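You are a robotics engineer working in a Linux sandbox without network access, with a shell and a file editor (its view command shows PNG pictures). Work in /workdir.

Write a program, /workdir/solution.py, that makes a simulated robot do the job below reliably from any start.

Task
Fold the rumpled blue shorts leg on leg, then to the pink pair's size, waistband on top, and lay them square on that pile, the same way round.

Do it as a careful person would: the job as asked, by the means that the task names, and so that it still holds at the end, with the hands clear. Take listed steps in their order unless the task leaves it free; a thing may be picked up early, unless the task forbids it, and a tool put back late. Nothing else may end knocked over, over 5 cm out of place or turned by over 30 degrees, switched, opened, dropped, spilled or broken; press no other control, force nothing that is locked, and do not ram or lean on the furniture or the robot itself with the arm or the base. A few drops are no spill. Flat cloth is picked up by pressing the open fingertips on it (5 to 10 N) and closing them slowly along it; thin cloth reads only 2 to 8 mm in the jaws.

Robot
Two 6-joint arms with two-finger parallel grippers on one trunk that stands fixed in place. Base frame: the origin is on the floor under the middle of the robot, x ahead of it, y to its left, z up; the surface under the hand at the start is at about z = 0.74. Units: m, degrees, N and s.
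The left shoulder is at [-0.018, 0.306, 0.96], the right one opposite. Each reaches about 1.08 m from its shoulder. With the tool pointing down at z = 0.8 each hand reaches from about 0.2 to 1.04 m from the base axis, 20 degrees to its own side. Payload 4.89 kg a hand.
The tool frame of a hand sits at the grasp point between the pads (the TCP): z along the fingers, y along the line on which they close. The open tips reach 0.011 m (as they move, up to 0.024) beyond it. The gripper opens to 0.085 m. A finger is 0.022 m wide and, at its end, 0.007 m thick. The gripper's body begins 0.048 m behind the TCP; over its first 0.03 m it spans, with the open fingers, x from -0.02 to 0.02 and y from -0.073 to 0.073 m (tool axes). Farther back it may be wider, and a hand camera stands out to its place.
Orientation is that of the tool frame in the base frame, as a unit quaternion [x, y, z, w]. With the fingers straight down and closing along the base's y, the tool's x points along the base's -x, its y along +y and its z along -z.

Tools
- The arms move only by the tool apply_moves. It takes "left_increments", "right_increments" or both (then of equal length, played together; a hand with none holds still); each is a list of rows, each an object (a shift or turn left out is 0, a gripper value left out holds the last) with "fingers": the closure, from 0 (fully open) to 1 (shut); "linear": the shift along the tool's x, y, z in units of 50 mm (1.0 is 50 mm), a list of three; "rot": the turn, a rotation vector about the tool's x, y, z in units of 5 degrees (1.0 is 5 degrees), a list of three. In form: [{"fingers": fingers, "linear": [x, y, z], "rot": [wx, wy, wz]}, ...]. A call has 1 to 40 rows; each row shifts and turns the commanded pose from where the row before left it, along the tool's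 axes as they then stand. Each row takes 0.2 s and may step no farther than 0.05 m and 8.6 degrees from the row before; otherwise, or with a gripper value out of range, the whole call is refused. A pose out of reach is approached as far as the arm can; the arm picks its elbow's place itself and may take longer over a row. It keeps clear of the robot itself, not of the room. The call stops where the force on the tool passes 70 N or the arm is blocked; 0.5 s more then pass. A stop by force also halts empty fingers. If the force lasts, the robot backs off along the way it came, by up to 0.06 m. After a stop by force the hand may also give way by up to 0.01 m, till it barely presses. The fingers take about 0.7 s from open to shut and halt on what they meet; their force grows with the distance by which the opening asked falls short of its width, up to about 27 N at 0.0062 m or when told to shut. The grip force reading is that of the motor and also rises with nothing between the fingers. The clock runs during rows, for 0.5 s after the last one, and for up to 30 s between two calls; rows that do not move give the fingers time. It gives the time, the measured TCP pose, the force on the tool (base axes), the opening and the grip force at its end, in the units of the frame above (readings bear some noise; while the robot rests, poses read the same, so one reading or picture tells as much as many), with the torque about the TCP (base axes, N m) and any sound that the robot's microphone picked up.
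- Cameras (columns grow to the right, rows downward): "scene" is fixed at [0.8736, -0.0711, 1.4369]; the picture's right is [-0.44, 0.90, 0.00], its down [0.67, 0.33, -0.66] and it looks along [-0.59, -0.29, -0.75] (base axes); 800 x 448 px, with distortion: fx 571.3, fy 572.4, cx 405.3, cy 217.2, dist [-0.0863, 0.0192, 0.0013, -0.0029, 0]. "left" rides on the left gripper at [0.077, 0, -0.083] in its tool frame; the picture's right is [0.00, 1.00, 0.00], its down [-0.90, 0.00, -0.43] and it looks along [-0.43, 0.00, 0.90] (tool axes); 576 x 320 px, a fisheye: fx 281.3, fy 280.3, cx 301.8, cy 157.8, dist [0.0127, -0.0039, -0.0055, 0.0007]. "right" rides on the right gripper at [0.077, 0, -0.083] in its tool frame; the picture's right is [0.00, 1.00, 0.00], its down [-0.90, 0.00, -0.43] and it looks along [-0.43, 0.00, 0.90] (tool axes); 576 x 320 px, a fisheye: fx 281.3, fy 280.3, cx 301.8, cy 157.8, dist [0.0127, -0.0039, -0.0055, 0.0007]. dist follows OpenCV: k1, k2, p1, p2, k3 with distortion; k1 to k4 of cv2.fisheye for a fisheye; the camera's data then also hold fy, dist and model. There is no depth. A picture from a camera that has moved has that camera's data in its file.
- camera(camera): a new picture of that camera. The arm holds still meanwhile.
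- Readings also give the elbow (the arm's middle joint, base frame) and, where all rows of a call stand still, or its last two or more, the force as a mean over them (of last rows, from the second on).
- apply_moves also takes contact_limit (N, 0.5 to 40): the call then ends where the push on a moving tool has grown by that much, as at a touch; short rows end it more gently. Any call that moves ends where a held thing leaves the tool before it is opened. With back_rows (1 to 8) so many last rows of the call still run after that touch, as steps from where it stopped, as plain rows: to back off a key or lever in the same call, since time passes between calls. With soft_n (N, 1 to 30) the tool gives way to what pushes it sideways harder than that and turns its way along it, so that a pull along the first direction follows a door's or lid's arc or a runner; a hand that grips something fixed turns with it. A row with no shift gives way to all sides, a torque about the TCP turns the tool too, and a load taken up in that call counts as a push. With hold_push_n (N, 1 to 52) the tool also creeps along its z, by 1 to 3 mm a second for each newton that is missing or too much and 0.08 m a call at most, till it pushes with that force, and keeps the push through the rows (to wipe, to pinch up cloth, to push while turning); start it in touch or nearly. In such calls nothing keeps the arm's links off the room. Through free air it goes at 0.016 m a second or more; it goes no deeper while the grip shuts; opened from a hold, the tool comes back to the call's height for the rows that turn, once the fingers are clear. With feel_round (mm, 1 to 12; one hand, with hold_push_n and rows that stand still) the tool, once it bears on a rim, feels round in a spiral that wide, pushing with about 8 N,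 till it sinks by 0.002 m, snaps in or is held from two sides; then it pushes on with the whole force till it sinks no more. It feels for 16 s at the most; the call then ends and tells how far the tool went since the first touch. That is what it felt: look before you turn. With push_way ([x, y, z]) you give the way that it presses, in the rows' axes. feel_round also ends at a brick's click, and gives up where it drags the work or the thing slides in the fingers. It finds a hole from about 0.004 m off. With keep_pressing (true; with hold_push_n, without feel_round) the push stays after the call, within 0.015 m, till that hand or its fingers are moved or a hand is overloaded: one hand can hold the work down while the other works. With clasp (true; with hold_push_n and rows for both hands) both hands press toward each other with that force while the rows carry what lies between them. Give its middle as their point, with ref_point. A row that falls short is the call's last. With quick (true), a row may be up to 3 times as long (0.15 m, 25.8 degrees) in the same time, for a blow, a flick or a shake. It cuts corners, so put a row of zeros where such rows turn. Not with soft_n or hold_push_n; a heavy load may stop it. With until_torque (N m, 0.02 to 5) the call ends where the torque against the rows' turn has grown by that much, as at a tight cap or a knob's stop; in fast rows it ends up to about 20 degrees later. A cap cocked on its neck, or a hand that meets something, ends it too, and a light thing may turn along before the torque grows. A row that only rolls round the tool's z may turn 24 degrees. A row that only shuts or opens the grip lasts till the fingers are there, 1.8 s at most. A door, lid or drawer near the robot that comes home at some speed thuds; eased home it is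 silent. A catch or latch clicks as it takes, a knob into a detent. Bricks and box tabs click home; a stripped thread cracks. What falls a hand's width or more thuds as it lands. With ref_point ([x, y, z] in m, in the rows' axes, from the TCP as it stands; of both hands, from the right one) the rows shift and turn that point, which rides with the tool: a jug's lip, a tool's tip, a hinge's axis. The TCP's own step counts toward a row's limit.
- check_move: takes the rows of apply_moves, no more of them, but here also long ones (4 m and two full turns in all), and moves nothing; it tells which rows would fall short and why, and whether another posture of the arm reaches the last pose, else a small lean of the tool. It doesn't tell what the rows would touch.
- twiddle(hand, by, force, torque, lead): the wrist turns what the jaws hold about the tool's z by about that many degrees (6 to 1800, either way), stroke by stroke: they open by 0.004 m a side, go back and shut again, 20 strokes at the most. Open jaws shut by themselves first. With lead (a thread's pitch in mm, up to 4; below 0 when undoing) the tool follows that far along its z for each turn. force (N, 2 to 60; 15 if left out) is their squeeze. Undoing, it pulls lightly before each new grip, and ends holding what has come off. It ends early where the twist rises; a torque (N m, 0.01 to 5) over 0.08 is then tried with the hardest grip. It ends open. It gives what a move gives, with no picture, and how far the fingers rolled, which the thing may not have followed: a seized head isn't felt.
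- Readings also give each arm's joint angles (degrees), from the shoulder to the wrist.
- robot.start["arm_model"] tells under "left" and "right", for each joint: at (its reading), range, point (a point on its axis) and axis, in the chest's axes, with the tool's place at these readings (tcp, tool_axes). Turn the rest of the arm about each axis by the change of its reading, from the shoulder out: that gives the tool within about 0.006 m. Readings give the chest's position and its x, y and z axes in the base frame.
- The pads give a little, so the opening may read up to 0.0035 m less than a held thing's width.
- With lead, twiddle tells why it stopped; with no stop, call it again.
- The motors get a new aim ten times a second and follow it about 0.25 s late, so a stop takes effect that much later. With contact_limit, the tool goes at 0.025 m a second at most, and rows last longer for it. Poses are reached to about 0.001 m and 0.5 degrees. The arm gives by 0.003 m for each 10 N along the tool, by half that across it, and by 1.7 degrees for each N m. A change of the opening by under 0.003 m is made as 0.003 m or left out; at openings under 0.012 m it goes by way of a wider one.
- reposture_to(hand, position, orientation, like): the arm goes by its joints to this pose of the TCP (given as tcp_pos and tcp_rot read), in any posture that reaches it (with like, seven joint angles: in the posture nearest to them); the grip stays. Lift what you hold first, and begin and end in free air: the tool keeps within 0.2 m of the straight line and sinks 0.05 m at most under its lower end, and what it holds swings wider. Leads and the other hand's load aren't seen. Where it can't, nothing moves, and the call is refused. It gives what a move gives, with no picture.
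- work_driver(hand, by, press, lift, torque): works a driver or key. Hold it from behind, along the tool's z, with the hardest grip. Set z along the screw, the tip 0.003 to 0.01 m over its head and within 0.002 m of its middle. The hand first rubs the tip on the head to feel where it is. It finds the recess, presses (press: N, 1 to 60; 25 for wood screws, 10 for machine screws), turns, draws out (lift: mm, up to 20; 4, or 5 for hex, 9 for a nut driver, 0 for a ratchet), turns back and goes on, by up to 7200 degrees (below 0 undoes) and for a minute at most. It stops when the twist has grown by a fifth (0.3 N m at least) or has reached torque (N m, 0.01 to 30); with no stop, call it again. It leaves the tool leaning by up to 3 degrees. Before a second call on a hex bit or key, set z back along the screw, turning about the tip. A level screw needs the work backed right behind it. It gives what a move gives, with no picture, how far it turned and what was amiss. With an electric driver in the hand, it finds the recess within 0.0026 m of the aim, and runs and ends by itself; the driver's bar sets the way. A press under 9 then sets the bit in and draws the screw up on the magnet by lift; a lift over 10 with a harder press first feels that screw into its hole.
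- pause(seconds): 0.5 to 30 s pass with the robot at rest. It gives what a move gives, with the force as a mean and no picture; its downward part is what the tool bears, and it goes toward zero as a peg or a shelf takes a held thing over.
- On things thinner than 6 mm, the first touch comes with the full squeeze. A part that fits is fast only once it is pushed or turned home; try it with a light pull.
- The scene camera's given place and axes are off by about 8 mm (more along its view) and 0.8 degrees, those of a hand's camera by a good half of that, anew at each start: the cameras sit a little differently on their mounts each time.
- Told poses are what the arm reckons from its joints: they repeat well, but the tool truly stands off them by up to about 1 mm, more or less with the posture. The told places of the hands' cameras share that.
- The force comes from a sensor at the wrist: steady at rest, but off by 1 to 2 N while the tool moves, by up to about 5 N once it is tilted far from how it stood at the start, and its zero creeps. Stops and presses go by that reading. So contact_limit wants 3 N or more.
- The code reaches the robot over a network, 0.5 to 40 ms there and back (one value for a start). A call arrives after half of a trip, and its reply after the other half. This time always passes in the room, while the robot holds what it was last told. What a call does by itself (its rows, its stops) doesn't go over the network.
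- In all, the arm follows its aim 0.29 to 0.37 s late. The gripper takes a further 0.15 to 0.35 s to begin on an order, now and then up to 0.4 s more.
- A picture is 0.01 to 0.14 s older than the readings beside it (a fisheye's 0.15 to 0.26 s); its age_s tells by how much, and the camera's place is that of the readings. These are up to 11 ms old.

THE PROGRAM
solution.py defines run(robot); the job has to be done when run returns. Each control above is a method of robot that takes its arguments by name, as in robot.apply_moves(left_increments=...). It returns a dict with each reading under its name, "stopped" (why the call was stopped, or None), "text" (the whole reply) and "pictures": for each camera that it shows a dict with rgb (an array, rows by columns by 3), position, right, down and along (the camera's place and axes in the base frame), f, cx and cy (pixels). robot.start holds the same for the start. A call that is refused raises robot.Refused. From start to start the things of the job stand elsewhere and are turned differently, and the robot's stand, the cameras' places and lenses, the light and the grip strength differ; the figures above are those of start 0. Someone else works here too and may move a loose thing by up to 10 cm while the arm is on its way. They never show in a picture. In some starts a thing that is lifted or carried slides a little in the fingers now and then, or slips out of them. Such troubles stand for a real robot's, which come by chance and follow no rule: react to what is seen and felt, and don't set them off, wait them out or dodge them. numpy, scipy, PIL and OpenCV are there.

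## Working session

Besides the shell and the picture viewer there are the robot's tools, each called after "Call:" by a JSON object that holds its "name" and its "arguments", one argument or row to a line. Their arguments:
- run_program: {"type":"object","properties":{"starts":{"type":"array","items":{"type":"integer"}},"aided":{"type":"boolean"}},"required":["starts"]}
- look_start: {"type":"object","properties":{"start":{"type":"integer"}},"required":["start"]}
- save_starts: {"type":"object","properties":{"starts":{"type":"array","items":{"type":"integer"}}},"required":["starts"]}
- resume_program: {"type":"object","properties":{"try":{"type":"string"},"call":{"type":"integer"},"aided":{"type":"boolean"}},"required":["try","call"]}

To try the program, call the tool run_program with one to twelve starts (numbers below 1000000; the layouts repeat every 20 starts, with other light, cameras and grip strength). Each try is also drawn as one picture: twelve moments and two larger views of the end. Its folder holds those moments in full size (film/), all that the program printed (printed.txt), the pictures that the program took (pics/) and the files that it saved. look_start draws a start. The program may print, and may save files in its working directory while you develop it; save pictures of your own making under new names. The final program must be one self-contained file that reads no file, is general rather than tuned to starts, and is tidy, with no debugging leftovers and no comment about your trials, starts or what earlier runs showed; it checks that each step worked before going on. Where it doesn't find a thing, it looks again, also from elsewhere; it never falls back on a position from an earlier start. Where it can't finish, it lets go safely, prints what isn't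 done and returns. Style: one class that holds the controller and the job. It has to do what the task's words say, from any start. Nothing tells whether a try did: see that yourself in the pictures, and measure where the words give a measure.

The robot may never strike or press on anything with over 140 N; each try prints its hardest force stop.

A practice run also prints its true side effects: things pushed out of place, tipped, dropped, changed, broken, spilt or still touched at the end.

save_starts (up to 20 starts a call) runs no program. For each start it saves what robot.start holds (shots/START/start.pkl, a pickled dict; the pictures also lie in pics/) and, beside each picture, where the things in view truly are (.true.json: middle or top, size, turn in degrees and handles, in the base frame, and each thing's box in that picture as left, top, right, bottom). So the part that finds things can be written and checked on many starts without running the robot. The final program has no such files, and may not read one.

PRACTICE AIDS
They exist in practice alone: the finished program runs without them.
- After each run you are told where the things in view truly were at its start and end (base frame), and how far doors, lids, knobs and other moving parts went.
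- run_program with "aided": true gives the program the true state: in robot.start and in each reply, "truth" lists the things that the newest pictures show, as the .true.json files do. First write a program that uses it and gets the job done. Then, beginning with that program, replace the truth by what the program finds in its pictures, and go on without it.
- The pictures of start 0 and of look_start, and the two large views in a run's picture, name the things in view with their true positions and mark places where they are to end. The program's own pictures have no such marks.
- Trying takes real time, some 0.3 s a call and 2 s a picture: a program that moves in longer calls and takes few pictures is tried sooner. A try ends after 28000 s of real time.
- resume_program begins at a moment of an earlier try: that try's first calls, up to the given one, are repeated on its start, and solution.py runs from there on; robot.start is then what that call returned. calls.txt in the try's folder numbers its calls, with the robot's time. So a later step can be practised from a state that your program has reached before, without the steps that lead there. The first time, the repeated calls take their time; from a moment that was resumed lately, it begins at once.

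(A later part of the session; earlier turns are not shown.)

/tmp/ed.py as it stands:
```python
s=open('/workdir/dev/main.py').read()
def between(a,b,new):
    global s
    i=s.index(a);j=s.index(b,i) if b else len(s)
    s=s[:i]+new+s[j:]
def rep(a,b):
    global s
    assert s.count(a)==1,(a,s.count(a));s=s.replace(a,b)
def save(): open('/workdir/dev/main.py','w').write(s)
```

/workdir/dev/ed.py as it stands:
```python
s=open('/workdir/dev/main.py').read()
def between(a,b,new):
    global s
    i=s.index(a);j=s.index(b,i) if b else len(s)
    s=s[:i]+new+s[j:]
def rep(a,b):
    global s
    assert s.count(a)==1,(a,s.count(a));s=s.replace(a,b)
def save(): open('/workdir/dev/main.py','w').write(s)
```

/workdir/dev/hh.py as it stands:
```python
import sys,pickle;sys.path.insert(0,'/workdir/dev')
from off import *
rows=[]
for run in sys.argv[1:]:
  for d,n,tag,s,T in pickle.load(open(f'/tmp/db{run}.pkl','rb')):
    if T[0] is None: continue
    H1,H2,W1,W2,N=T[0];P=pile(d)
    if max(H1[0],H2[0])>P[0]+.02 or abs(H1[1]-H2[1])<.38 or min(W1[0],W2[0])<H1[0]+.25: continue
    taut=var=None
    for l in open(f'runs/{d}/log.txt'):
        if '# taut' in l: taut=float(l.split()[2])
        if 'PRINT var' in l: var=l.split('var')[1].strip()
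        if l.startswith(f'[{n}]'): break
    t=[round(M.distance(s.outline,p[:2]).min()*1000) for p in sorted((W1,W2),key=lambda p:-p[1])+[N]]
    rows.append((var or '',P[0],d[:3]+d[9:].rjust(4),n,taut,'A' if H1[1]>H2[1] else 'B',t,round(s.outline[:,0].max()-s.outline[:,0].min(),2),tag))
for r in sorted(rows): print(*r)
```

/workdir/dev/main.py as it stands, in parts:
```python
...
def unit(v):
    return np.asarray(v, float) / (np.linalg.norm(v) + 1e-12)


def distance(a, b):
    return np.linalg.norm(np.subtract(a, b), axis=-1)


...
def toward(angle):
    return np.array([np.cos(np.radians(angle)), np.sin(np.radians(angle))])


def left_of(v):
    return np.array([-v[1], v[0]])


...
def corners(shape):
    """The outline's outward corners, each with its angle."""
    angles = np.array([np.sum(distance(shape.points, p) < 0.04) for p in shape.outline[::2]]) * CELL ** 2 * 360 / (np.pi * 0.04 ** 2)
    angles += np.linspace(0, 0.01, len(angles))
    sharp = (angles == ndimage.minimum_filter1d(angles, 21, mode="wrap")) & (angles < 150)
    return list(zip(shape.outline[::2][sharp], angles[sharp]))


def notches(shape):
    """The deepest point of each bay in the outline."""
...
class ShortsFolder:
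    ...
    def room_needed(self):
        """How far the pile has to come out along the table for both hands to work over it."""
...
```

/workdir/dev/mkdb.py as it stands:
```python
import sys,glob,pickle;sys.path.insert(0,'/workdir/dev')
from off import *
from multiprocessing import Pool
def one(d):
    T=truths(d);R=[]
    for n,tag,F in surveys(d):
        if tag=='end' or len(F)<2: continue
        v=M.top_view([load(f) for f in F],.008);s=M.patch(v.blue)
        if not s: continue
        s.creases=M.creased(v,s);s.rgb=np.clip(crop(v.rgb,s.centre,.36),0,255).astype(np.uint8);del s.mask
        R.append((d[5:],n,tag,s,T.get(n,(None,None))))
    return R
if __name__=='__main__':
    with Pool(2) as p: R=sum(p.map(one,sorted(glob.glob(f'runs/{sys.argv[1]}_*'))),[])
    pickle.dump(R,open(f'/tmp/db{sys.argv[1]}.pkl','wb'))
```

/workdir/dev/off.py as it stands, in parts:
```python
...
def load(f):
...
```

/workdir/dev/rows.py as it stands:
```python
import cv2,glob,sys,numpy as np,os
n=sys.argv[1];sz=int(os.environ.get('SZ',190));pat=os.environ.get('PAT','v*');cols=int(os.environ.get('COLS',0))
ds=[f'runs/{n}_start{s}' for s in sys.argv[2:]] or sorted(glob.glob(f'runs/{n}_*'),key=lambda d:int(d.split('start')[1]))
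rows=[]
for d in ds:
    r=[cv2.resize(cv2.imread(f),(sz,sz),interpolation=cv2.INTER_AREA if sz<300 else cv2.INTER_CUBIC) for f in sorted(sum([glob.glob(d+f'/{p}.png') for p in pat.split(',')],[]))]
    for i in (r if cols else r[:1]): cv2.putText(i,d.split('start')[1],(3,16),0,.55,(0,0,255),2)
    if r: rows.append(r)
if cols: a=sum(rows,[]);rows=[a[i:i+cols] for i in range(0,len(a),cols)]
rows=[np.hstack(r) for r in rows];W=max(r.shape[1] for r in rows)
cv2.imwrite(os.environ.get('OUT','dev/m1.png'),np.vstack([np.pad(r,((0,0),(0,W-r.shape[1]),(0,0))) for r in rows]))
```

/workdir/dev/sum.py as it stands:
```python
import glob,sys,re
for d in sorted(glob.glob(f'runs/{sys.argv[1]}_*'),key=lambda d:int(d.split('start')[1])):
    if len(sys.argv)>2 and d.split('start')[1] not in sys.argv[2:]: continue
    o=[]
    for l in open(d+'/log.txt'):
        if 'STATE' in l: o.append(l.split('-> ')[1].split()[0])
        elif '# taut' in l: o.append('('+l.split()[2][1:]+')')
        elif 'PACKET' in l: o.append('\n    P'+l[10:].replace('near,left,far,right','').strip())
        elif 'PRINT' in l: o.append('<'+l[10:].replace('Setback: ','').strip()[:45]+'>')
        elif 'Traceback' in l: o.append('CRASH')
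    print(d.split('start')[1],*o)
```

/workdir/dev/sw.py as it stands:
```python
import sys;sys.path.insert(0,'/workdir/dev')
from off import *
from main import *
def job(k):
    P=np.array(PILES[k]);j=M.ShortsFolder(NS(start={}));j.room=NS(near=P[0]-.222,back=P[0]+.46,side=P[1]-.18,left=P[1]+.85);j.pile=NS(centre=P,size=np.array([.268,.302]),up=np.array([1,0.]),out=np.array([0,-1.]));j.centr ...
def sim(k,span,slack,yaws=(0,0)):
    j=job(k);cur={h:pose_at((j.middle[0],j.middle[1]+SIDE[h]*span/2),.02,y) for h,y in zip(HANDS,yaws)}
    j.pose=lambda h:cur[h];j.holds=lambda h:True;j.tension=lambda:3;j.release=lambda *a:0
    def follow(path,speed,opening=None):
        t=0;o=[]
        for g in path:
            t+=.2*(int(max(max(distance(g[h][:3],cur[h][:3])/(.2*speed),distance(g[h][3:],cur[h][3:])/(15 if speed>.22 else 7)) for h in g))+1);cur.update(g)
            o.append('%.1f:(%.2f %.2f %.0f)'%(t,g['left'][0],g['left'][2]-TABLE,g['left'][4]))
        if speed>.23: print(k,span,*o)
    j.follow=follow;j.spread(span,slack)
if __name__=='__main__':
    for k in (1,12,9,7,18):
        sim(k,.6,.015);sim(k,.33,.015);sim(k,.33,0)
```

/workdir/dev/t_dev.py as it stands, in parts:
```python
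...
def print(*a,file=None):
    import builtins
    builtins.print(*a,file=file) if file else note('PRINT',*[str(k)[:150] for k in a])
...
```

Call:
{"name": "run_program", "arguments": {
  "starts": [138,338,398,158,198,238,178,218,258,80,85,125],
  "aided": true
}}

```text
start 138: the program ran to its end; ended at 479 s after 235 calls; force stops 0; side effects: none; picture: runs/039_start138/film.png
truly, at the start (base frame, m): blue shorts middle [0.738, 0.023, 0.762], its own corners (two of the hem, then the upper outer ends) [[0.735, 0.004, 0.741], [0.773, 0.111, 0.741], [0.659, 0.011, 0.778], [0.827, 0.077, 0.741]], the middle of its top edge [0.773, 0.077, 0.741], 28% lying open; folded pink shorts middle [0.722, -0.466, 0.764], turned -89.0 degrees; folded grey shorts middle [0.704, -0.481, 0.748], turned -91.0 degrees; teal miniature middle [0.705, 0.407, 0.768], turned -86.0 degrees; ribboned lid middle [0.602, 0.47, 0.769], turned 0.0 degrees
truly, at the end (base frame, m): blue shorts middle [0.591, -0.02, 0.746], its own corners (two of the hem, then the upper outer ends) [[0.781, 0.006, 0.742], [0.566, -0.353, 0.763], [0.695, 0.054, 0.794], [0.484, 0.233, 0.709]], the middle of its top edge [0.632, 0.147, 0.756], 53% lying open; white miniature middle [0.769, 0.407, 0.768], turned -84.0 degrees; teal miniature middle [0.705, 0.407, 0.768], turned -86.0 degrees; orange miniature middle [0.833, 0.407, 0.768], turned -95.0 degrees

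start 338: the program ran to its end; ended at 439 s after 198 calls; force stops 0; side effects: none; picture: runs/039_start338/film.png
truly, at the start (base frame, m): blue shorts middle [0.738, 0.023, 0.762], its own corners (two of the hem, then the upper outer ends) [[0.735, 0.004, 0.741], [0.773, 0.111, 0.741], [0.659, 0.011, 0.778], [0.827, 0.077, 0.741]], the middle of its top edge [0.773, 0.077, 0.741], 28% lying open; folded pink shorts middle [0.722, -0.466, 0.764], turned -89.0 degrees; folded grey shorts middle [0.704, -0.48, 0.748], turned -91.0 degrees; ribboned lid middle [0.602, 0.47, 0.769], turned 0.0 degrees; teal miniature middle [0.705, 0.407, 0.768], turned -86.0 degrees
truly, at the end (base frame, m): blue shorts middle [0.632, 0.039, 0.732], its own corners (two of the hem, then the upper outer ends) [[0.504, -0.217, 0.633], [0.792, 0.002, 0.741], [0.752, 0.104, 0.761], [0.456, 0.041, 0.688]], the middle of its top edge [0.576, 0.064, 0.756], 54% lying open; teal miniature middle [0.705, 0.407, 0.768], turned -86.0 degrees; ribboned lid middle [0.602, 0.47, 0.769], turned 0.0 degrees; folded pink shorts middle [0.722, -0.466, 0.764], turned -89.0 degrees; white miniature middle [0.769, 0.407, 0.768], turned -84.0 degrees; folded grey shorts middle [0.704, -0.48, 0.748], turned -91.0 degrees; purple miniature middle [0.705, 0.471, 0.768], turned -91.0 degrees

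start 398: the program ran to its end; ended at 392 s after 231 calls; force stops 0; side effects: sleep shorts on the floor; picture: runs/039_start398/film.png
truly, at the start (base frame, m): blue shorts middle [0.738, 0.023, 0.762], its own corners (two of the hem, then the upper outer ends) [[0.735, 0.004, 0.741], [0.773, 0.111, 0.741], [0.659, 0.011, 0.778], [0.827, 0.077, 0.741]], the middle of its top edge [0.773, 0.077, 0.741], 28% lying open; folded pink shorts middle [0.722, -0.466, 0.764], turned -89.0 degrees; folded grey shorts middle [0.704, -0.481, 0.748], turned -91.0 degrees; ribboned lid middle [0.602, 0.47, 0.769], turned 0.0 degrees; teal miniature middle [0.705, 0.407, 0.768], turned -86.0 degrees; white miniature middle [0.769, 0.407, 0.768], turned -84.0 degrees; purple miniature middle [0.705, 0.471, 0.768], turned -91.0 degrees
truly, at the end (base frame, m):

start 158: the program ran to its end; ended at 474 s after 224 calls; force stops 0; side effects: none; picture: runs/039_start158/film.png
truly, at the start (base frame, m): blue shorts middle [0.738, 0.023, 0.762], its own corners (two of the hem, then the upper outer ends) [[0.735, 0.004, 0.741], [0.773, 0.111, 0.741], [0.659, 0.011, 0.778], [0.827, 0.077, 0.741]], the middle of its top edge [0.773, 0.077, 0.741], 28% lying open; folded pink shorts middle [0.722, -0.466, 0.764], turned -89.0 degrees; folded grey shorts middle [0.704, -0.481, 0.748], turned -91.0 degrees; teal miniature middle [0.705, 0.407, 0.768], turned -86.0 degrees; ribboned lid middle [0.602, 0.47, 0.769], turned 0.0 degrees; white miniature middle [0.769, 0.407, 0.768], turned -84.0 degrees
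truly, at the end (base frame, m): blue shorts middle [0.736, -0.043, 0.748], its own corners (two of the hem, then the upper outer ends) [[0.546, 0.241, 0.764], [0.573, -0.257, 0.761], [0.92, -0.243, 0.762], [0.929, 0.088, 0.744]], the middle of its top edge [0.923, -0.077, 0.741], 66% lying open; teal miniature middle [0.705, 0.407, 0.768], turned -86.0 degrees; ribboned lid middle [0.602, 0.47, 0.769], turned 0.0 degrees; folded pink shorts middle [0.722, -0.466, 0.764], turned -89.0 degrees; white miniature middle [0.769, 0.407, 0.768], turned -84.0 degrees; purple miniature middle [0.705, 0.471, 0.768], turned -91.0 degrees; folded grey shorts middle [0.704, -0.481, 0.748], turned -91.0 degrees; red miniature middle [0.769, 0.471, 0.768], turned -89.0 degrees; orange miniature middle [0.833, 0.407, 0.768], turned -95.0 degrees; yellow miniature middle [0.705, 0.535, 0.768], turned -96.0 degrees; blue miniature middle [0.833, 0.471, 0.768], turned -87.0 degrees; pink miniature middle [0.769, 0.535, 0.768], turned -94.0 degrees; green miniature middle [0.833, 0.535, 0.768], turned -92.0 degrees

start 198: the program ran to its end; ended at 373 s after 178 calls; force stops 0; side effects: none; picture: runs/039_start198/film.png
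truly, at the start (base frame, m): blue shorts middle [0.738, 0.023, 0.762], its own corners (two of the hem, then the upper outer ends) [[0.735, 0.004, 0.741], [0.773, 0.111, 0.741], [0.659, 0.011, 0.778], [0.827, 0.077, 0.741]], the middle of its top edge [0.773, 0.077, 0.741], 28% lying open; teal miniature middle [0.705, 0.407, 0.768], turned -86.0 degrees; white miniature middle [0.769, 0.407, 0.768], turned -84.0 degrees; ribboned lid middle [0.602, 0.47, 0.769], turned 0.0 degrees; folded pink shorts middle [0.722, -0.466, 0.764], turned -89.0 degrees; purple miniature middle [0.705, 0.471, 0.768], turned -91.0 degrees; folded grey shorts middle [0.704, -0.481, 0.748], turned -91.0 degrees; orange miniature middle [0.833, 0.407, 0.768], turned -95.0 degrees; red miniature middle [0.769, 0.471, 0.768], turned -89.0 degrees
truly, at the end (base frame, m): blue shorts middle [0.69, -0.005, 0.75], its own corners (two of the hem, then the upper outer ends) [[0.62, 0.232, 0.744], [0.884, -0.068, 0.741], [0.543, -0.262, 0.758], [0.815, -0.062, 0.786]], the middle of its top edge [0.714, -0.179, 0.745], 54% lying open; teal miniature middle [0.705, 0.407, 0.768], turned -86.0 degrees; ribboned lid middle [0.602, 0.47, 0.769], turned 0.0 degrees; folded grey shorts middle [0.709, -0.46, 0.748], turned -90.0 degrees; folded pink shorts middle [0.724, -0.464, 0.764], turned -88.0 degrees; white miniature middle [0.769, 0.407, 0.768], turned -84.0 degrees; purple miniature middle [0.705, 0.471, 0.768], turned -91.0 degrees; red miniature middle [0.769, 0.471, 0.768], turned -89.0 degrees; orange miniature middle [0.833, 0.407, 0.768], turned -95.0 degrees; yellow miniature middle [0.705, 0.535, 0.768], turned -96.0 degrees; blue miniature middle [0.833, 0.471, 0.768], turned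 -87.0 degrees; pink miniature middle [0.769, 0.535, 0.768], turned -94.0 degrees; green miniature middle [0.833, 0.535, 0.768], turned -92.0 degrees

start 238: the program ran to its end; ended at 502 s after 266 calls; force stops 0; side effects: none; picture: runs/039_start238/film.png
truly, at the start (base frame, m): blue shorts middle [0.738, 0.023, 0.762], its own corners (two of the hem, then the upper outer ends) [[0.735, 0.004, 0.741], [0.773, 0.111, 0.741], [0.659, 0.011, 0.778], [0.827, 0.077, 0.741]], the middle of its top edge [0.773, 0.077, 0.741], 28% lying open; teal miniature middle [0.705, 0.407, 0.768], turned -86.0 degrees; white miniature middle [0.769, 0.407, 0.768], turned -84.0 degrees; folded pink shorts middle [0.722, -0.466, 0.764], turned -89.0 degrees; folded grey shorts middle [0.704, -0.481, 0.748], turned -91.0 degrees; ribboned lid middle [0.602, 0.47, 0.769], turned 0.0 degrees; orange miniature middle [0.833, 0.407, 0.768], turned -95.0 degrees; purple miniature middle [0.705, 0.471, 0.768], turned -91.0 degrees; red miniature middle [0.769, 0.471, 0.768], turned -89.0 degrees; blue miniature middle [0.833, 0.471, 0.768], turned -87.0 degrees; yellow miniature middle [0.705, 0.535, 0.768], turned -96.0 degrees; pink miniature middle [0.769, 0.535, 0.768], turned -94.0 degrees; green miniature middle [0.833, 0.535, 0.768], turned -92.0 degrees
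truly, at the end (base frame, m): blue shorts middle [0.752, 0.037, 0.746], its own corners (two of the hem, then the upper outer ends) [[0.984, 0.285, 0.758], [0.917, -0.179, 0.741], [0.512, -0.139, 0.756], [0.549, 0.185, 0.761]], the middle of its top edge [0.549, 0.025, 0.756], 86% lying open; teal miniature middle [0.705, 0.407, 0.768], turned -86.0 degrees; ribboned lid middle [0.602, 0.47, 0.769], turned 0.0 degrees; white miniature middle [0.769, 0.407, 0.768], turned -84.0 degrees; purple miniature middle [0.705, 0.471, 0.768], turned -91.0 degrees; red miniature middle [0.769, 0.471, 0.768], turned -89.0 degrees; orange miniature middle [0.833, 0.407, 0.768], turned -95.0 degrees; folded pink shorts middle [0.722, -0.466, 0.764], turned -89.0 degrees; folded grey shorts middle [0.704, -0.481, 0.748], turned -91.0 degrees; yellow miniature middle [0.705, 0.535, 0.768], turned -96.0 degrees; blue miniature middle [0.833, 0.471, 0.768], turned -87.0 degrees; pink miniature middle [0.769, 0.535, 0.768], turned -94.0 degrees

start 178: the program ran to its end; ended at 487 s after 232 calls; force stops 0; side effects: none; picture: runs/039_start178/film.png
truly, at the start (base frame, m): blue shorts middle [0.738, 0.023, 0.762], its own corners (two of the hem, then the upper outer ends) [[0.735, 0.004, 0.741], [0.773, 0.111, 0.741], [0.659, 0.011, 0.778], [0.827, 0.077, 0.741]], the middle of its top edge [0.773, 0.077, 0.741], 28% lying open; folded pink shorts middle [0.722, -0.466, 0.764], turned -89.0 degrees; folded grey shorts middle [0.704, -0.481, 0.748], turned -91.0 degrees; teal miniature middle [0.705, 0.407, 0.768], turned -86.0 degrees; ribboned lid middle [0.602, 0.47, 0.769], turned 0.0 degrees
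truly, at the end (base frame, m): blue shorts middle [0.588, -0.017, 0.741], its own corners (two of the hem, then the upper outer ends) [[0.657, -0.308, 0.756], [0.817, 0.027, 0.747], [0.458, 0.233, 0.654], [0.698, 0.075, 0.741]], the middle of its top edge [0.568, 0.166, 0.743], 51% lying open; ribboned lid middle [0.602, 0.47, 0.769], turned 0.0 degrees; teal miniature middle [0.705, 0.407, 0.768], turned -86.0 degrees; folded pink shorts middle [0.722, -0.466, 0.764], turned -89.0 degrees; purple miniature middle [0.705, 0.471, 0.768], turned -91.0 degrees; folded grey shorts middle [0.704, -0.481, 0.748], turned -91.0 degrees; white miniature middle [0.769, 0.407, 0.768], turned -84.0 degrees; red miniature middle [0.769, 0.471, 0.768], turned -89.0 degrees; yellow miniature middle [0.705, 0.535, 0.768], turned -96.0 degrees; orange miniature middle [0.833, 0.407, 0.768], turned -95.0 degrees; pink miniature middle [0.769, 0.535, 0.768], turned -94.0 degrees; blue miniature middle [0.833, 0.471, 0.768], turned -87.0 degrees

start 218: the program ran to its end; ended at 471 s after 228 calls; force stops 0; side effects: none; picture: runs/039_start218/film.png
truly, at the start (base frame, m): blue shorts middle [0.738, 0.023, 0.762], its own corners (two of the hem, then the upper outer ends) [[0.735, 0.004, 0.741], [0.773, 0.111, 0.741], [0.659, 0.011, 0.778], [0.827, 0.077, 0.741]], the middle of its top edge [0.773, 0.077, 0.741], 28% lying open; folded pink shorts middle [0.722, -0.466, 0.764], turned -89.0 degrees; folded grey shorts middle [0.704, -0.481, 0.748], turned -91.0 degrees
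truly, at the end (base frame, m): blue shorts middle [0.589, -0.038, 0.742], its own corners (two of the hem, then the upper outer ends) [[0.474, 0.197, 0.623], [0.908, -0.049, 0.756], [0.522, -0.265, 0.757], [0.606, -0.081, 0.767]], the middle of its top edge [0.502, -0.218, 0.767], 54% lying open; ribboned lid middle [0.602, 0.47, 0.769], turned 0.0 degrees; teal miniature middle [0.705, 0.407, 0.768], turned -86.0 degrees; folded pink shorts middle [0.722, -0.466, 0.764], turned -89.0 degrees; folded grey shorts middle [0.704, -0.481, 0.748], turned -91.0 degrees; purple miniature middle [0.705, 0.471, 0.768], turned -91.0 degrees; white miniature middle [0.769, 0.407, 0.768], turned -84.0 degrees; red miniature middle [0.769, 0.471, 0.768], turned -89.0 degrees; yellow miniature middle [0.705, 0.535, 0.768], turned -96.0 degrees; orange miniature middle [0.833, 0.407, 0.768], turned -95.0 degrees; pink miniature middle [0.769, 0.535, 0.768], turned -94.0 degrees; blue miniature middle [0.833, 0.471, 0.768], turned -87.0 degrees

start 258: the program ran to its end; ended at 457 s after 225 calls; force stops 0; side effects: none; picture: runs/039_start258/film.png
truly, at the start (base frame, m): blue shorts middle [0.738, 0.023, 0.762], its own corners (two of the hem, then the upper outer ends) [[0.735, 0.004, 0.741], [0.773, 0.111, 0.741], [0.659, 0.011, 0.778], [0.827, 0.077, 0.741]], the middle of its top edge [0.773, 0.077, 0.741], 28% lying open; teal miniature middle [0.705, 0.407, 0.768], turned -86.0 degrees; ribboned lid middle [0.602, 0.47, 0.769], turned 0.0 degrees; white miniature middle [0.769, 0.407, 0.768], turned -84.0 degrees; purple miniature middle [0.705, 0.471, 0.768], turned -91.0 degrees; folded pink shorts middle [0.722, -0.466, 0.764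], turned -89.0 degrees; folded grey shorts middle [0.704, -0.481, 0.748], turned -91.0 degrees; red miniature middle [0.769, 0.471, 0.768], turned -89.0 degrees; orange miniature middle [0.833, 0.407, 0.768], turned -95.0 degrees; yellow miniature middle [0.705, 0.535, 0.768], turned -96.0 degrees; blue miniature middle [0.833, 0.471, 0.768], turned -87.0 degrees; pink miniature middle [0.769, 0.535, 0.768], turned -94.0 degrees; green miniature middle [0.833, 0.535, 0.768], turned -92.0 degrees
truly, at the end (base frame, m): blue shorts middle [0.614, 0.031, 0.753], its own corners (two of the hem, then the upper outer ends) [[0.819, 0.114, 0.743], [0.499, -0.229, 0.741], [0.701, 0.09, 0.777], [0.491, 0.224, 0.739]], the middle of its top edge [0.659, 0.143, 0.754], 46% lying open; ribboned lid middle [0.602, 0.47, 0.769], turned 0.0 degrees; teal miniature middle [0.705, 0.407, 0.768], turned -86.0 degrees; folded pink shorts middle [0.722, -0.466, 0.764], turned -89.0 degrees; folded grey shorts middle [0.704, -0.481, 0.748], turned -91.0 degrees; purple miniature middle [0.705, 0.471, 0.768], turned -91.0 degrees; white miniature middle [0.769, 0.407, 0.768], turned -84.0 degrees; red miniature middle [0.769, 0.471, 0.768], turned -89.0 degrees; yellow miniature middle [0.705, 0.535, 0.768], turned -96.0 degrees; orange miniature middle [0.833, 0.407, 0.768], turned -95.0 degrees; pink miniature middle [0.769, 0.535, 0.768], turned -94.0 degrees; blue miniature middle [0.833, 0.471, 0.768], turned -87.0 degrees

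start 80: the program ran to its end; ended at 227 s after 107 calls; force stops 0; side effects: none; picture: runs/039_start80/film.png
truly, at the start (base frame, m): blue shorts middle [0.58, -0.301, 0.762], its own corners (two of the hem, then the upper outer ends) [[0.577, -0.32, 0.741], [0.613, -0.212, 0.741], [0.501, -0.314, 0.778], [0.668, -0.246, 0.741]], the middle of its top edge [0.614, -0.246, 0.741], 28% lying open; teal miniature middle [0.505, 0.107, 0.768], turned -86.0 degrees; white miniature middle [0.569, 0.107, 0.768], turned -84.0 degrees; folded pink shorts middle [0.522, -0.766, 0.764], turned -89.0 degrees; ribboned lid middle [0.402, 0.17, 0.769], turned 0.0 degrees; purple miniature middle [0.505, 0.171, 0.768], turned -91.0 degrees; orange miniature middle [0.633, 0.107, 0.768], turned -95.0 degrees; folded grey shorts middle [0.504, -0.781, 0.748], turned -91.0 degrees; red miniature middle [0.569, 0.171, 0.768], turned -89.0 degrees; blue miniature middle [0.633, 0.171, 0.768], turned -87.0 degrees; yellow miniature middle [0.505, 0.235, 0.768], turned -96.0 degrees; pink miniature middle [0.569, 0.235, 0.768], turned -94.0 degrees; green miniature middle [0.633, 0.235, 0.768], turned -92.0 degrees
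truly, at the end (base frame, m): blue shorts middle [0.507, -0.751, 0.784], its own corners (two of the hem, then the upper outer ends) [[0.567, -0.916, 0.774], [0.586, -0.917, 0.794], [0.664, -0.775, 0.784], [0.635, -0.809, 0.789]], the middle of its top edge [0.636, -0.638, 0.799], 30% lying open; folded pink shorts middle [0.519, -0.771, 0.764], turned -90.0 degrees; folded grey shorts middle [0.503, -0.773, 0.748], turned -92.0 degrees; yellow miniature middle [0.505, 0.235, 0.768], turned -96.0 degrees; ribboned lid middle [0.402, 0.17, 0.769], turned 0.0 degrees; pink miniature middle [0.569, 0.235, 0.768], turned -94.0 degrees; purple miniature middle [0.505, 0.171, 0.768], turned -91.0 degrees; red miniature middle [0.569, 0.171, 0.768], turned -89.0 degrees; green miniature middle [0.633, 0.235, 0.768], turned -92.0 degrees; teal miniature middle [0.505, 0.107, 0.768], turned -86.0 degrees

start 85: the program ran to its end; ended at 449 s after 211 calls; force stops 0; side effects: none; picture: runs/039_start85/film.png
truly, at the start (base frame, m): blue shorts middle [0.63, -0.298, 0.762], its own corners (two of the hem, then the upper outer ends) [[0.623, -0.317, 0.741], [0.678, -0.217, 0.741], [0.55, -0.298, 0.778], [0.726, -0.259, 0.741]], the middle of its top edge [0.672, -0.25, 0.741], 28% lying open; teal miniature middle [0.555, 0.157, 0.768], turned -86.0 degrees; white miniature middle [0.619, 0.157, 0.768], turned -84.0 degrees; orange miniature middle [0.683, 0.157, 0.768], turned -95.0 degrees; purple miniature middle [0.555, 0.221, 0.768], turned -91.0 degrees; red miniature middle [0.619, 0.221, 0.768], turned -89.0 degrees; ribboned lid middle [0.452, 0.22, 0.769], turned 0.0 degrees; blue miniature middle [0.683, 0.221, 0.768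], turned -87.0 degrees; folded pink shorts middle [0.572, -0.716, 0.764], turned -89.0 degrees; yellow miniature middle [0.555, 0.285, 0.768], turned -96.0 degrees; pink miniature middle [0.619, 0.285, 0.768], turned -94.0 degrees; folded grey shorts middle [0.554, -0.73, 0.748], turned -91.0 degrees; green miniature middle [0.683, 0.285, 0.768], turned -92.0 degrees
truly, at the end (base frame, m): blue shorts middle [0.592, -0.23, 0.752], its own corners (two of the hem, then the upper outer ends) [[0.516, -0.473, 0.781], [0.843, -0.144, 0.745], [0.462, 0.007, 0.751], [0.693, -0.181, 0.767]], the middle of its top edge [0.562, -0.069, 0.75], 55% lying open; teal miniature middle [0.555, 0.157, 0.768], turned -86.0 degrees; ribboned lid middle [0.452, 0.22, 0.769], turned 0.0 degrees; white miniature middle [0.619, 0.157, 0.768], turned -84.0 degrees; purple miniature middle [0.555, 0.221, 0.768], turned -91.0 degrees; folded pink shorts middle [0.572, -0.716, 0.764], turned -89.0 degrees; folded grey shorts middle [0.554, -0.73, 0.748], turned -91.0 degrees; orange miniature middle [0.683, 0.157, 0.768], turned -95.0 degrees; red miniature middle [0.619, 0.221, 0.768], turned -89.0 degrees; yellow miniature middle [0.555, 0.285, 0.768], turned -96.0 degrees; blue miniature middle [0.683, 0.221, 0.768], turned -87.0 degrees; pink miniature middle [0.619, 0.285, 0.768], turned -94.0 degrees; green miniature middle [0.683, 0.285, 0.768], turned -92.0 degrees

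start 125: the program ran to its end; ended at 219 s after 100 calls; force stops 0; side effects: none; picture: runs/039_start125/film.png
truly, at the start (base frame, m): blue shorts middle [0.63, -0.298, 0.762], its own corners (two of the hem, then the upper outer ends) [[0.623, -0.317, 0.741], [0.678, -0.217, 0.741], [0.55, -0.298, 0.778], [0.726, -0.259, 0.741]], the middle of its top edge [0.672, -0.25, 0.741], 28% lying open; teal miniature middle [0.555, 0.157, 0.768], turned -86.0 degrees; white miniature middle [0.619, 0.157, 0.768], turned -84.0 degrees; folded pink shorts middle [0.572, -0.716, 0.764], turned -89.0 degrees; orange miniature middle [0.683, 0.157, 0.768], turned -95.0 degrees; folded grey shorts middle [0.554, -0.731, 0.748], turned -91.0 degrees; purple miniature middle [0.555, 0.221, 0.768], turned -91.0 degrees; red miniature middle [0.619, 0.221, 0.768], turned -89.0 degrees; ribboned lid middle [0.452, 0.22, 0.769], turned 0.0 degrees; blue miniature middle [0.683, 0.221, 0.768], turned -87.0 degrees; yellow miniature middle [0.555, 0.285, 0.768], turned -96.0 degrees; pink miniature middle [0.619, 0.285, 0.768], turned -94.0 degrees; green miniature middle [0.683, 0.285, 0.768], turned -92.0 degrees
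truly, at the end (base frame, m): blue shorts middle [0.555, -0.697, 0.784], its own corners (two of the hem, then the upper outer ends) [[0.601, -0.858, 0.773], [0.626, -0.854, 0.786], [0.714, -0.721, 0.771], [0.693, -0.746, 0.791]], the middle of its top edge [0.697, -0.569, 0.811], 30% lying open; folded pink shorts middle [0.568, -0.714, 0.764], turned -90.0 degrees; folded grey shorts middle [0.552, -0.712, 0.748], turned -91.0 degrees; ribboned lid middle [0.452, 0.22, 0.769], turned 0.0 degrees; yellow miniature middle [0.555, 0.285, 0.768], turned -96.0 degrees; purple miniature middle [0.555, 0.221, 0.768], turned -91.0 degrees; pink miniature middle [0.619, 0.285, 0.768], turned -94.0 degrees; teal miniature middle [0.555, 0.157, 0.768], turned -86.0 degrees; red miniature middle [0.619, 0.221, 0.768], turned -89.0 degrees
```

```bash
cd /workdir; python3 dev/sum.py 039 | cut -c1-330; python3 dev/mkdb.py 039; python3 dev/hh.py 039; SZ=180 COLS=11 python3 dev/rows.py 039 138 338 398 158 198 238 178 218 258 85
```

```text
80 <var B> heap (.312) waist (.336) flat strip strip 
    P0.56  [8. 6. 8. 6.] size [0.286 0.312] apart 0.0047 creases 26 t 212.1 
    P0.57  [ 9. -2.  7. 14.] size [0.286 0.312] apart 0.0060 creases 32 t 227.2 <Done: the blue shorts lie neatly folded on th>
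85 <var B> heap (.302) waist (.314) waist (.320) waist (.608) waist (.318) waist (.529) heap (.566) waist (.319) waist <stopped in row 22 (left hand): the held thing> heap heap (.518) <Not done: the blue shorts do not lie neatly f>
125 <var B> heap (.311) waist (.326) flat strip strip 
    P0.48  [-2. -0.  8.  2.] size [0.276 0.306] apart 0.0041 creases 27 t 204.4 
    P0.43  [ 4. -2.  4.  6.] size [0.278 0.308] apart 0.0041 creases 29 t 219.2 <Done: the blue shorts lie neatly folded on th>
138 <var A> heap (.318) heap (.490) heap (.608) waist (.273) heap (.570) waist (.286) waist (.456) waist (.541) heap heap (.444) heap <a pinch caught too little cloth> <Not done: the blue shorts do not lie neatly f>
158 <var B> heap (.313) heap (.451) heap (.580) heap (.413) heap heap (.462) heap (.443) heap (.634) waist (.310) waist (.308) waist (.608) <Not done: the blue shorts do not lie neatly f>
178 <var C> heap (.311) heap (.473) heap (.602) waist (.303) waist (.304) waist (.629) waist (.319) waist (.518) waist (.322) heap heap (.473) <Not done: the blue shorts do not lie neatly f>
198 <var B> heap (.314) heap (.501) heap (.565) heap (.536) waist (.331) flat strip badstrip heap heap (.526) <Not done: the blue shorts do not lie neatly f>
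218 <var C> heap (.319) waist (.301) waist (.558) waist (.305) waist (.573) waist (.287) waist (.546) waist (.293) heap <stopped in row 22 (right hand): the held thin> heap heap (.522) <Not done: the blue shorts do not lie neatly f>
238 <var B> heap (.315) heap (.481) heap (.610) heap (.619) heap heap (.480) heap (.424) heap (.483) waist (.292) waist (.527) waist (.294) <Not done: the blue shorts do not lie neatly f>
258 <var C> heap (.308) heap (.437) heap (.613) heap (.520) heap <stopped in row 18 (left hand): the held thing> heap heap (.412) waist (.294) waist (.562) heap heap (.544) <Not done: the blue shorts do not lie neatly f>
338 <var A> heap (.316) heap (.451) heap (.597) heap (.260) heap <stopped in row 20 (right hand): the held thin> heap heap (.356) heap (.449) heap (.647) heap heap (.226) <Not done: the blue shorts do not lie neatly f>
398 <var A> heap (.312) heap (.451) heap (.589) heap (.252) heap <a pinch caught too little cloth> heap heap (.509) <the blue shorts are not in sight> <the blue shorts are not in sight> <the blue shorts are not in sight> <the blue shorts are not in sight> <Not done: the blue shorts do not lie neatly f>
A 0.722 039 138 80 0.608 B [1, 19, 2] 0.45 waist
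A 0.722 039 138 122 0.57 B [5, 22, 2] 0.44 waist
A 0.722 039 138 187 0.541 A [7, 11, 24] 0.4 heap
A 0.722 039 338 75 0.597 B [32, 30, 3] 0.47 heap
A 0.722 039 338 175 0.647 B [5, 28, 3] 0.44 heap
A 0.722 039 398 77 0.589 B [13, 40, 5] 0.46 heap
B 0.572 039  85 102 0.608 A [1, 3, 6] 0.46 waist
B 0.572 039  85 159 0.566 A [6, 6, 4] 0.48 waist
B 0.722 039 158 83 0.58 B [3, 11, 3] 0.46 heap
B 0.722 039 158 170 0.634 A [20, 3, 2] 0.45 waist
B 0.722 039 198 98 0.536 B [3, 6, 5] 0.44 waist
B 0.722 039 238 101 0.61 B [1, 7, 4] 0.44 heap
B 0.722 039 238 129 0.619 B [4, 4, 2] 0.47 heap
B 0.722 039 238 201 0.483 A [8, 1, 2] 0.47 waist
B 0.722 039 238 254 0.527 A [20, 2, 2] 0.45 waist
C 0.722 039 178 80 0.602 B [4, 1, 3] 0.43 waist
C 0.722 039 178 143 0.629 B [7, 2, 4] 0.43 waist
C 0.722 039 178 186 0.518 B [6, 17, 2] 0.41 waist
C 0.722 039 218 82 0.558 B [5, 1, 3] 0.42 waist
C 0.722 039 218 127 0.573 B [7, 4, 4] 0.45 waist
C 0.722 039 218 169 0.546 B [5, 3, 4] 0.43 waist
C 0.722 039 258 83 0.613 B [4, 21, 4] 0.44 heap
```

View /workdir/dev/m1.png

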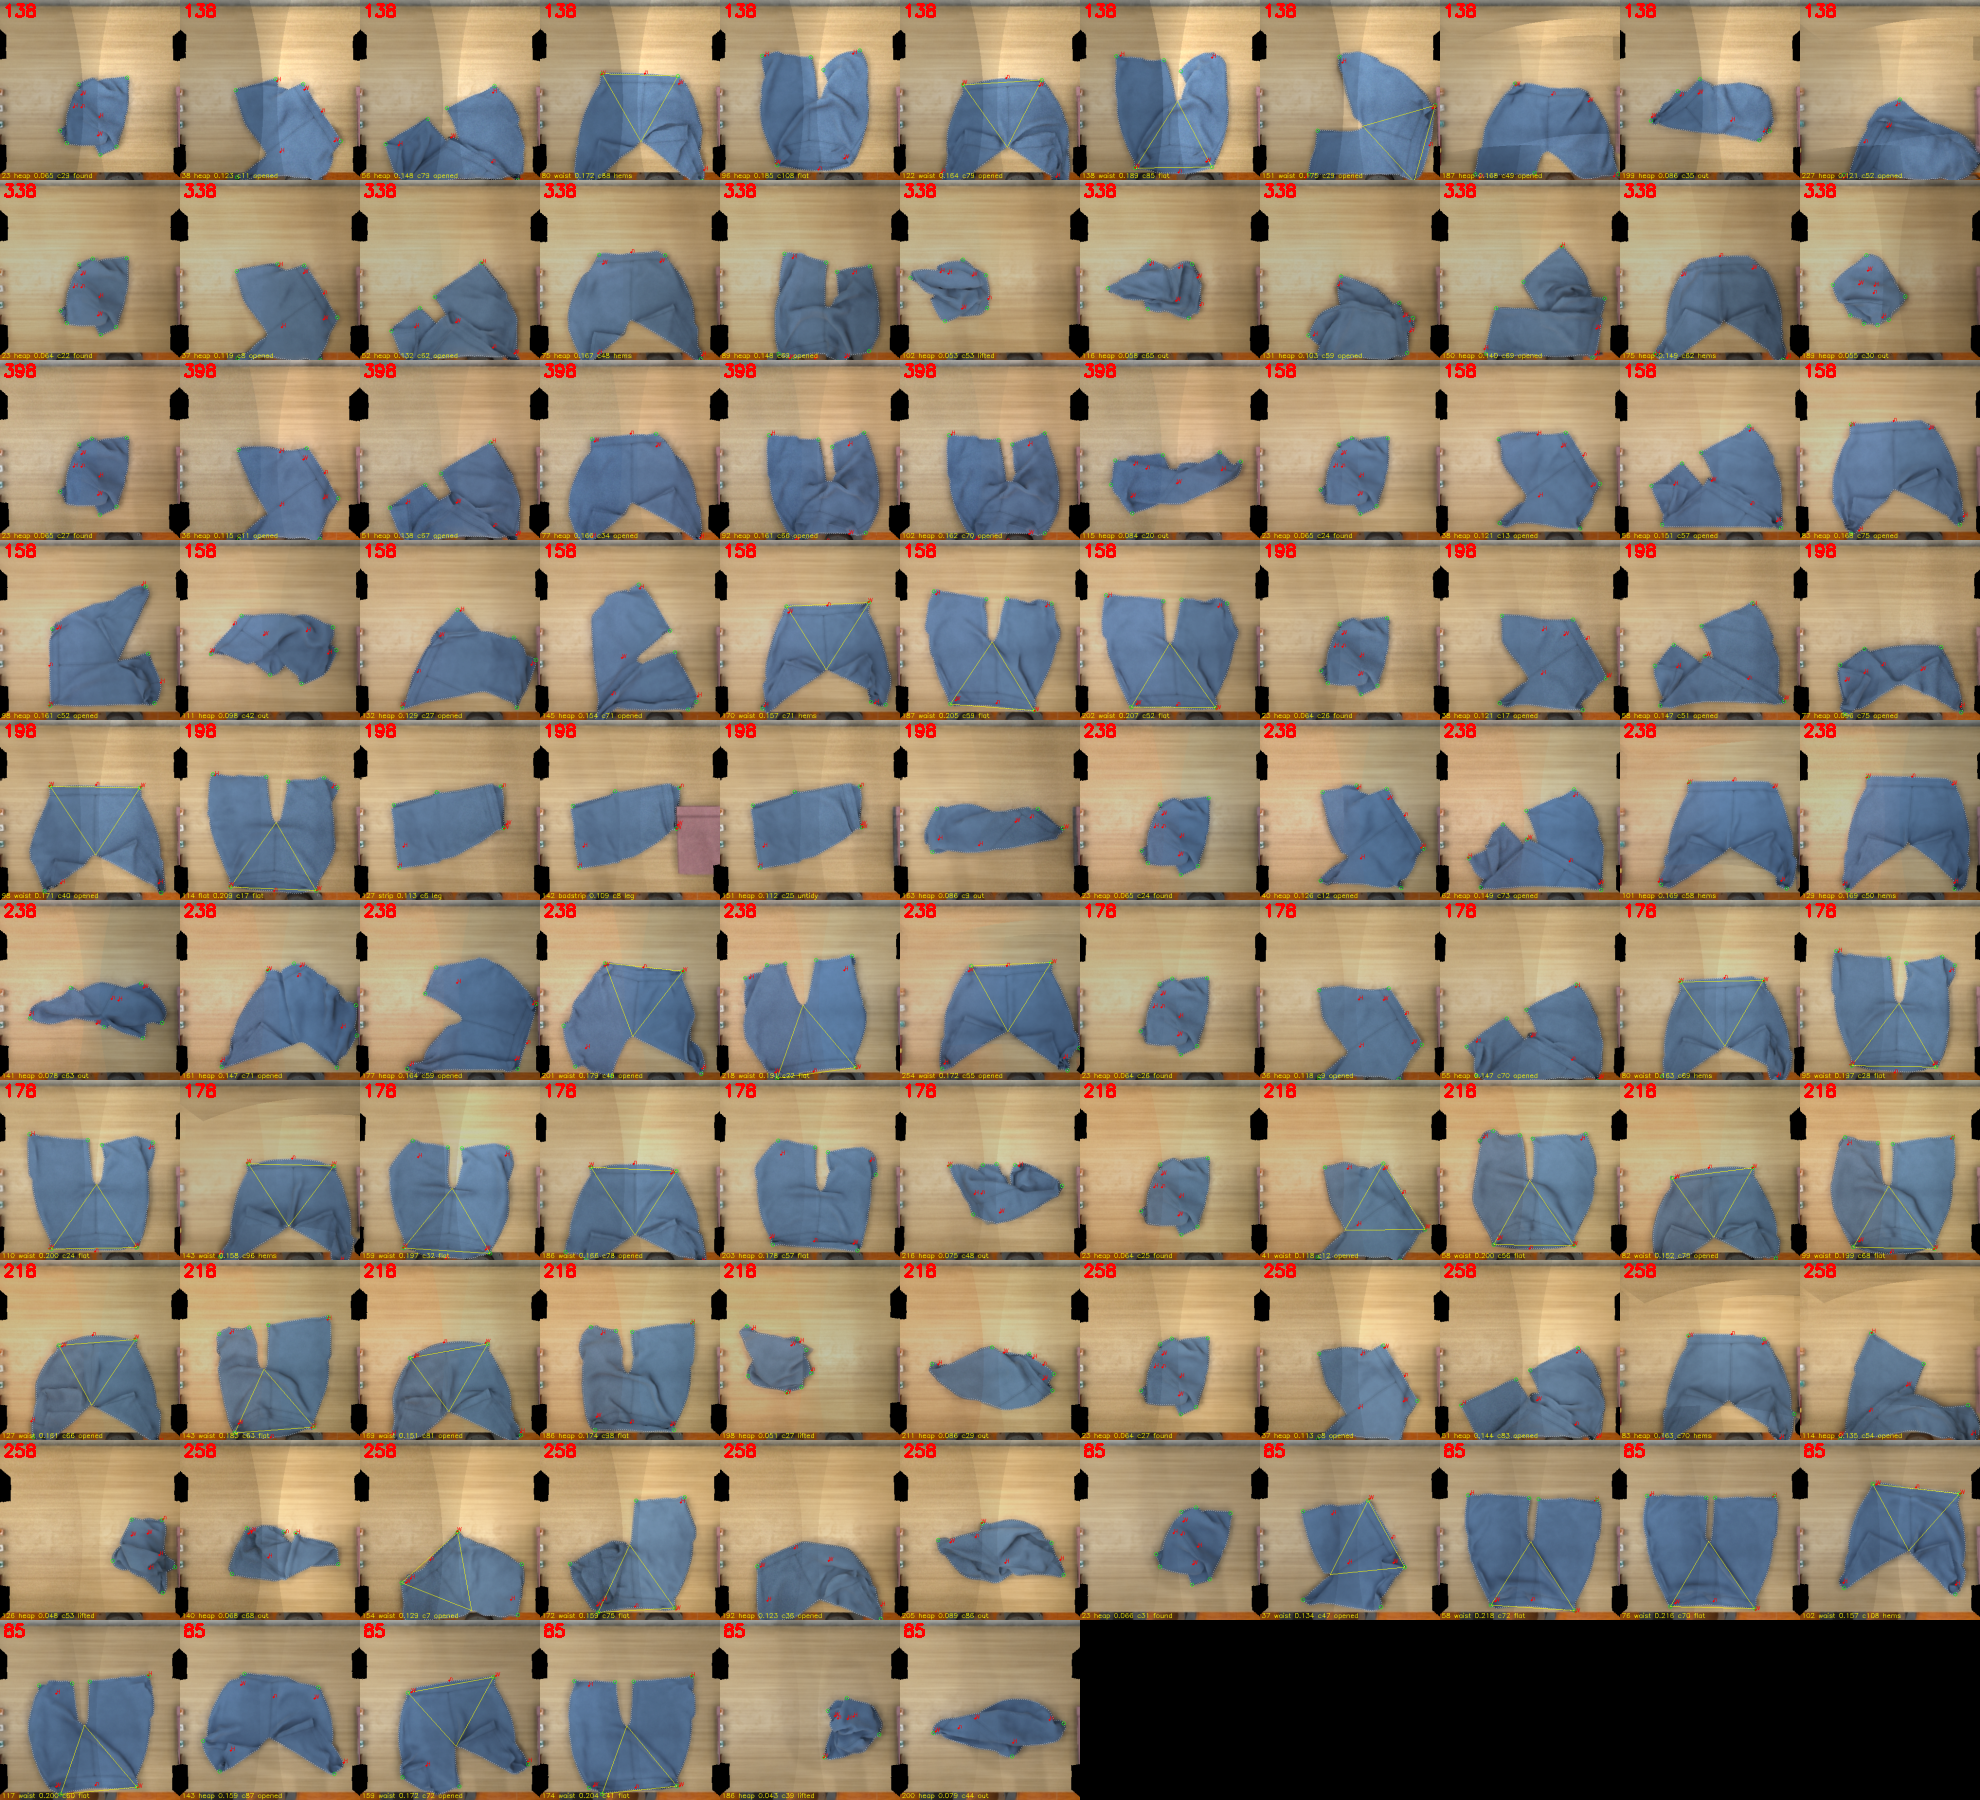

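```bash
cd /workdir
cat > /tmp/e.py <<'EOF'
exec(open('/workdir/dev/ed.py').read())
between('        end = np.array([min(self.room.back - 0.125','        top = np.array([*end - way','''        aside = np.clip(self.room_needed() - 0.11, 0.0, 0.042)
        end = [min(self.room.back - 0.125, 0.96), self.middle[1] - 0.19 + aside] + reach / 2 * toward(angle)
''')
save()
EOF
python3 /tmp/e.py; cat > /tmp/f.py <<'EOF'
import sys,pickle;sys.path.insert(0,'/workdir/dev')
from sw import *
for run in ('035','036','037','039'):
  for d,n,tag,s,T in pickle.load(open(f'/tmp/db{run}.pkl','rb')):
    if T[0] is None or tag!='heap' or s.area<.115: continue
    W=T[0][2:4,:2]
    if distance(*W)<.29 or max(distance(s.outline,w).min() for w in W)>.012: continue
    cs=corners(s);c=[min(cs,key=lambda c:distance(c[0],w)) for w in W];a,b=c[0][0],c[1][0];m=(a+b)/2;ac=unit(a-b);dn=left_of(ac)*np.sign(left_of(ac)@(s.centre-m))
    print(d,n,'off',[round(distance(k[0],w)*1000) for k,w in zip(c,W)],'ang',[round(k[1]) for k in c],'len %.3f'%distance(a,b),[np.round([(k-m)@dn,(k-m)@ac],3).tolist() for k in notches(s)],'cen %.3f'%((s.centre-m)@ac),'L %.2f'%np.max((s.outline-m)@dn))
EOF
python3 /tmp/f.py
```

```text
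035_start104 230 off [4, 3] ang [105, 133] len 0.357 [[0.224, 0.026], [0.158, 0.177]] cen -0.010 L 0.45
035_start118 97 off [2, 14] ang [122, 148] len 0.316 [[0.277, -0.018]] cen -0.025 L 0.44
035_start118 317 off [5, 331] ang [100, 100] len 0.000 [[0.0, 0.0]] cen 0.000 L 0.00
035_start119 147 off [5, 120] ang [76, 93] len 0.459 [[0.139, -0.207], [0.253, 0.012]] cen -0.057 L 0.43
035_start119 235 off [101, 16] ang [105, 54] len 0.442 [[0.269, -0.006], [0.138, 0.203]] cen 0.061 L 0.44
035_start119 245 off [107, 14] ang [94, 47] len 0.450 [[0.267, -0.01], [0.129, 0.195]] cen 0.057 L 0.44
036_start40 86 off [11, 3] ang [119, 96] len 0.356 [[0.263, 0.008]] cen 0.041 L 0.48
036_start58 134 off [9, 4] ang [131, 106] len 0.330 [[0.155, -0.171], [0.233, -0.043]] cen 0.006 L 0.40
037_start78 382 off [9, 226] ang [129, 113] len 0.277 [[0.331, 0.094], [0.322, -0.067]] cen 0.013 L 0.53
037_start98 54 off [104, 32] ang [100, 83] len 0.443 [[0.091, 0.133]] cen 0.053 L 0.33
039_start138 56 off [122, 7] ang [93, 84] len 0.416 [[0.056, 0.087]] cen 0.057 L 0.34
039_start138 187 off [42, 14] ang [140, 121] len 0.306 [[0.247, -0.086], [0.263, 0.024]] cen 0.043 L 0.36
039_start158 83 off [5, 17] ang [105, 149] len 0.340 [[0.264, -0.019]] cen -0.015 L 0.45
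039_start178 55 off [112, 13] ang [100, 62] len 0.416 [[0.073, 0.121]] cen 0.060 L 0.34
039_start198 58 off [9, 9] ang [139, 86] len 0.376 [[0.011, 0.157]] cen 0.100 L 0.29
039_start238 62 off [5, 26] ang [142, 89] len 0.370 [[0.012, 0.145]] cen 0.093 L 0.28
039_start238 101 off [6, 33] ang [111, 148] len 0.328 [[0.272, -0.005]] cen -0.008 L 0.43
039_start238 129 off [4, 351] ang [109, 109] len 0.000 [[0.0, 0.0]] cen 0.000 L 0.00
```

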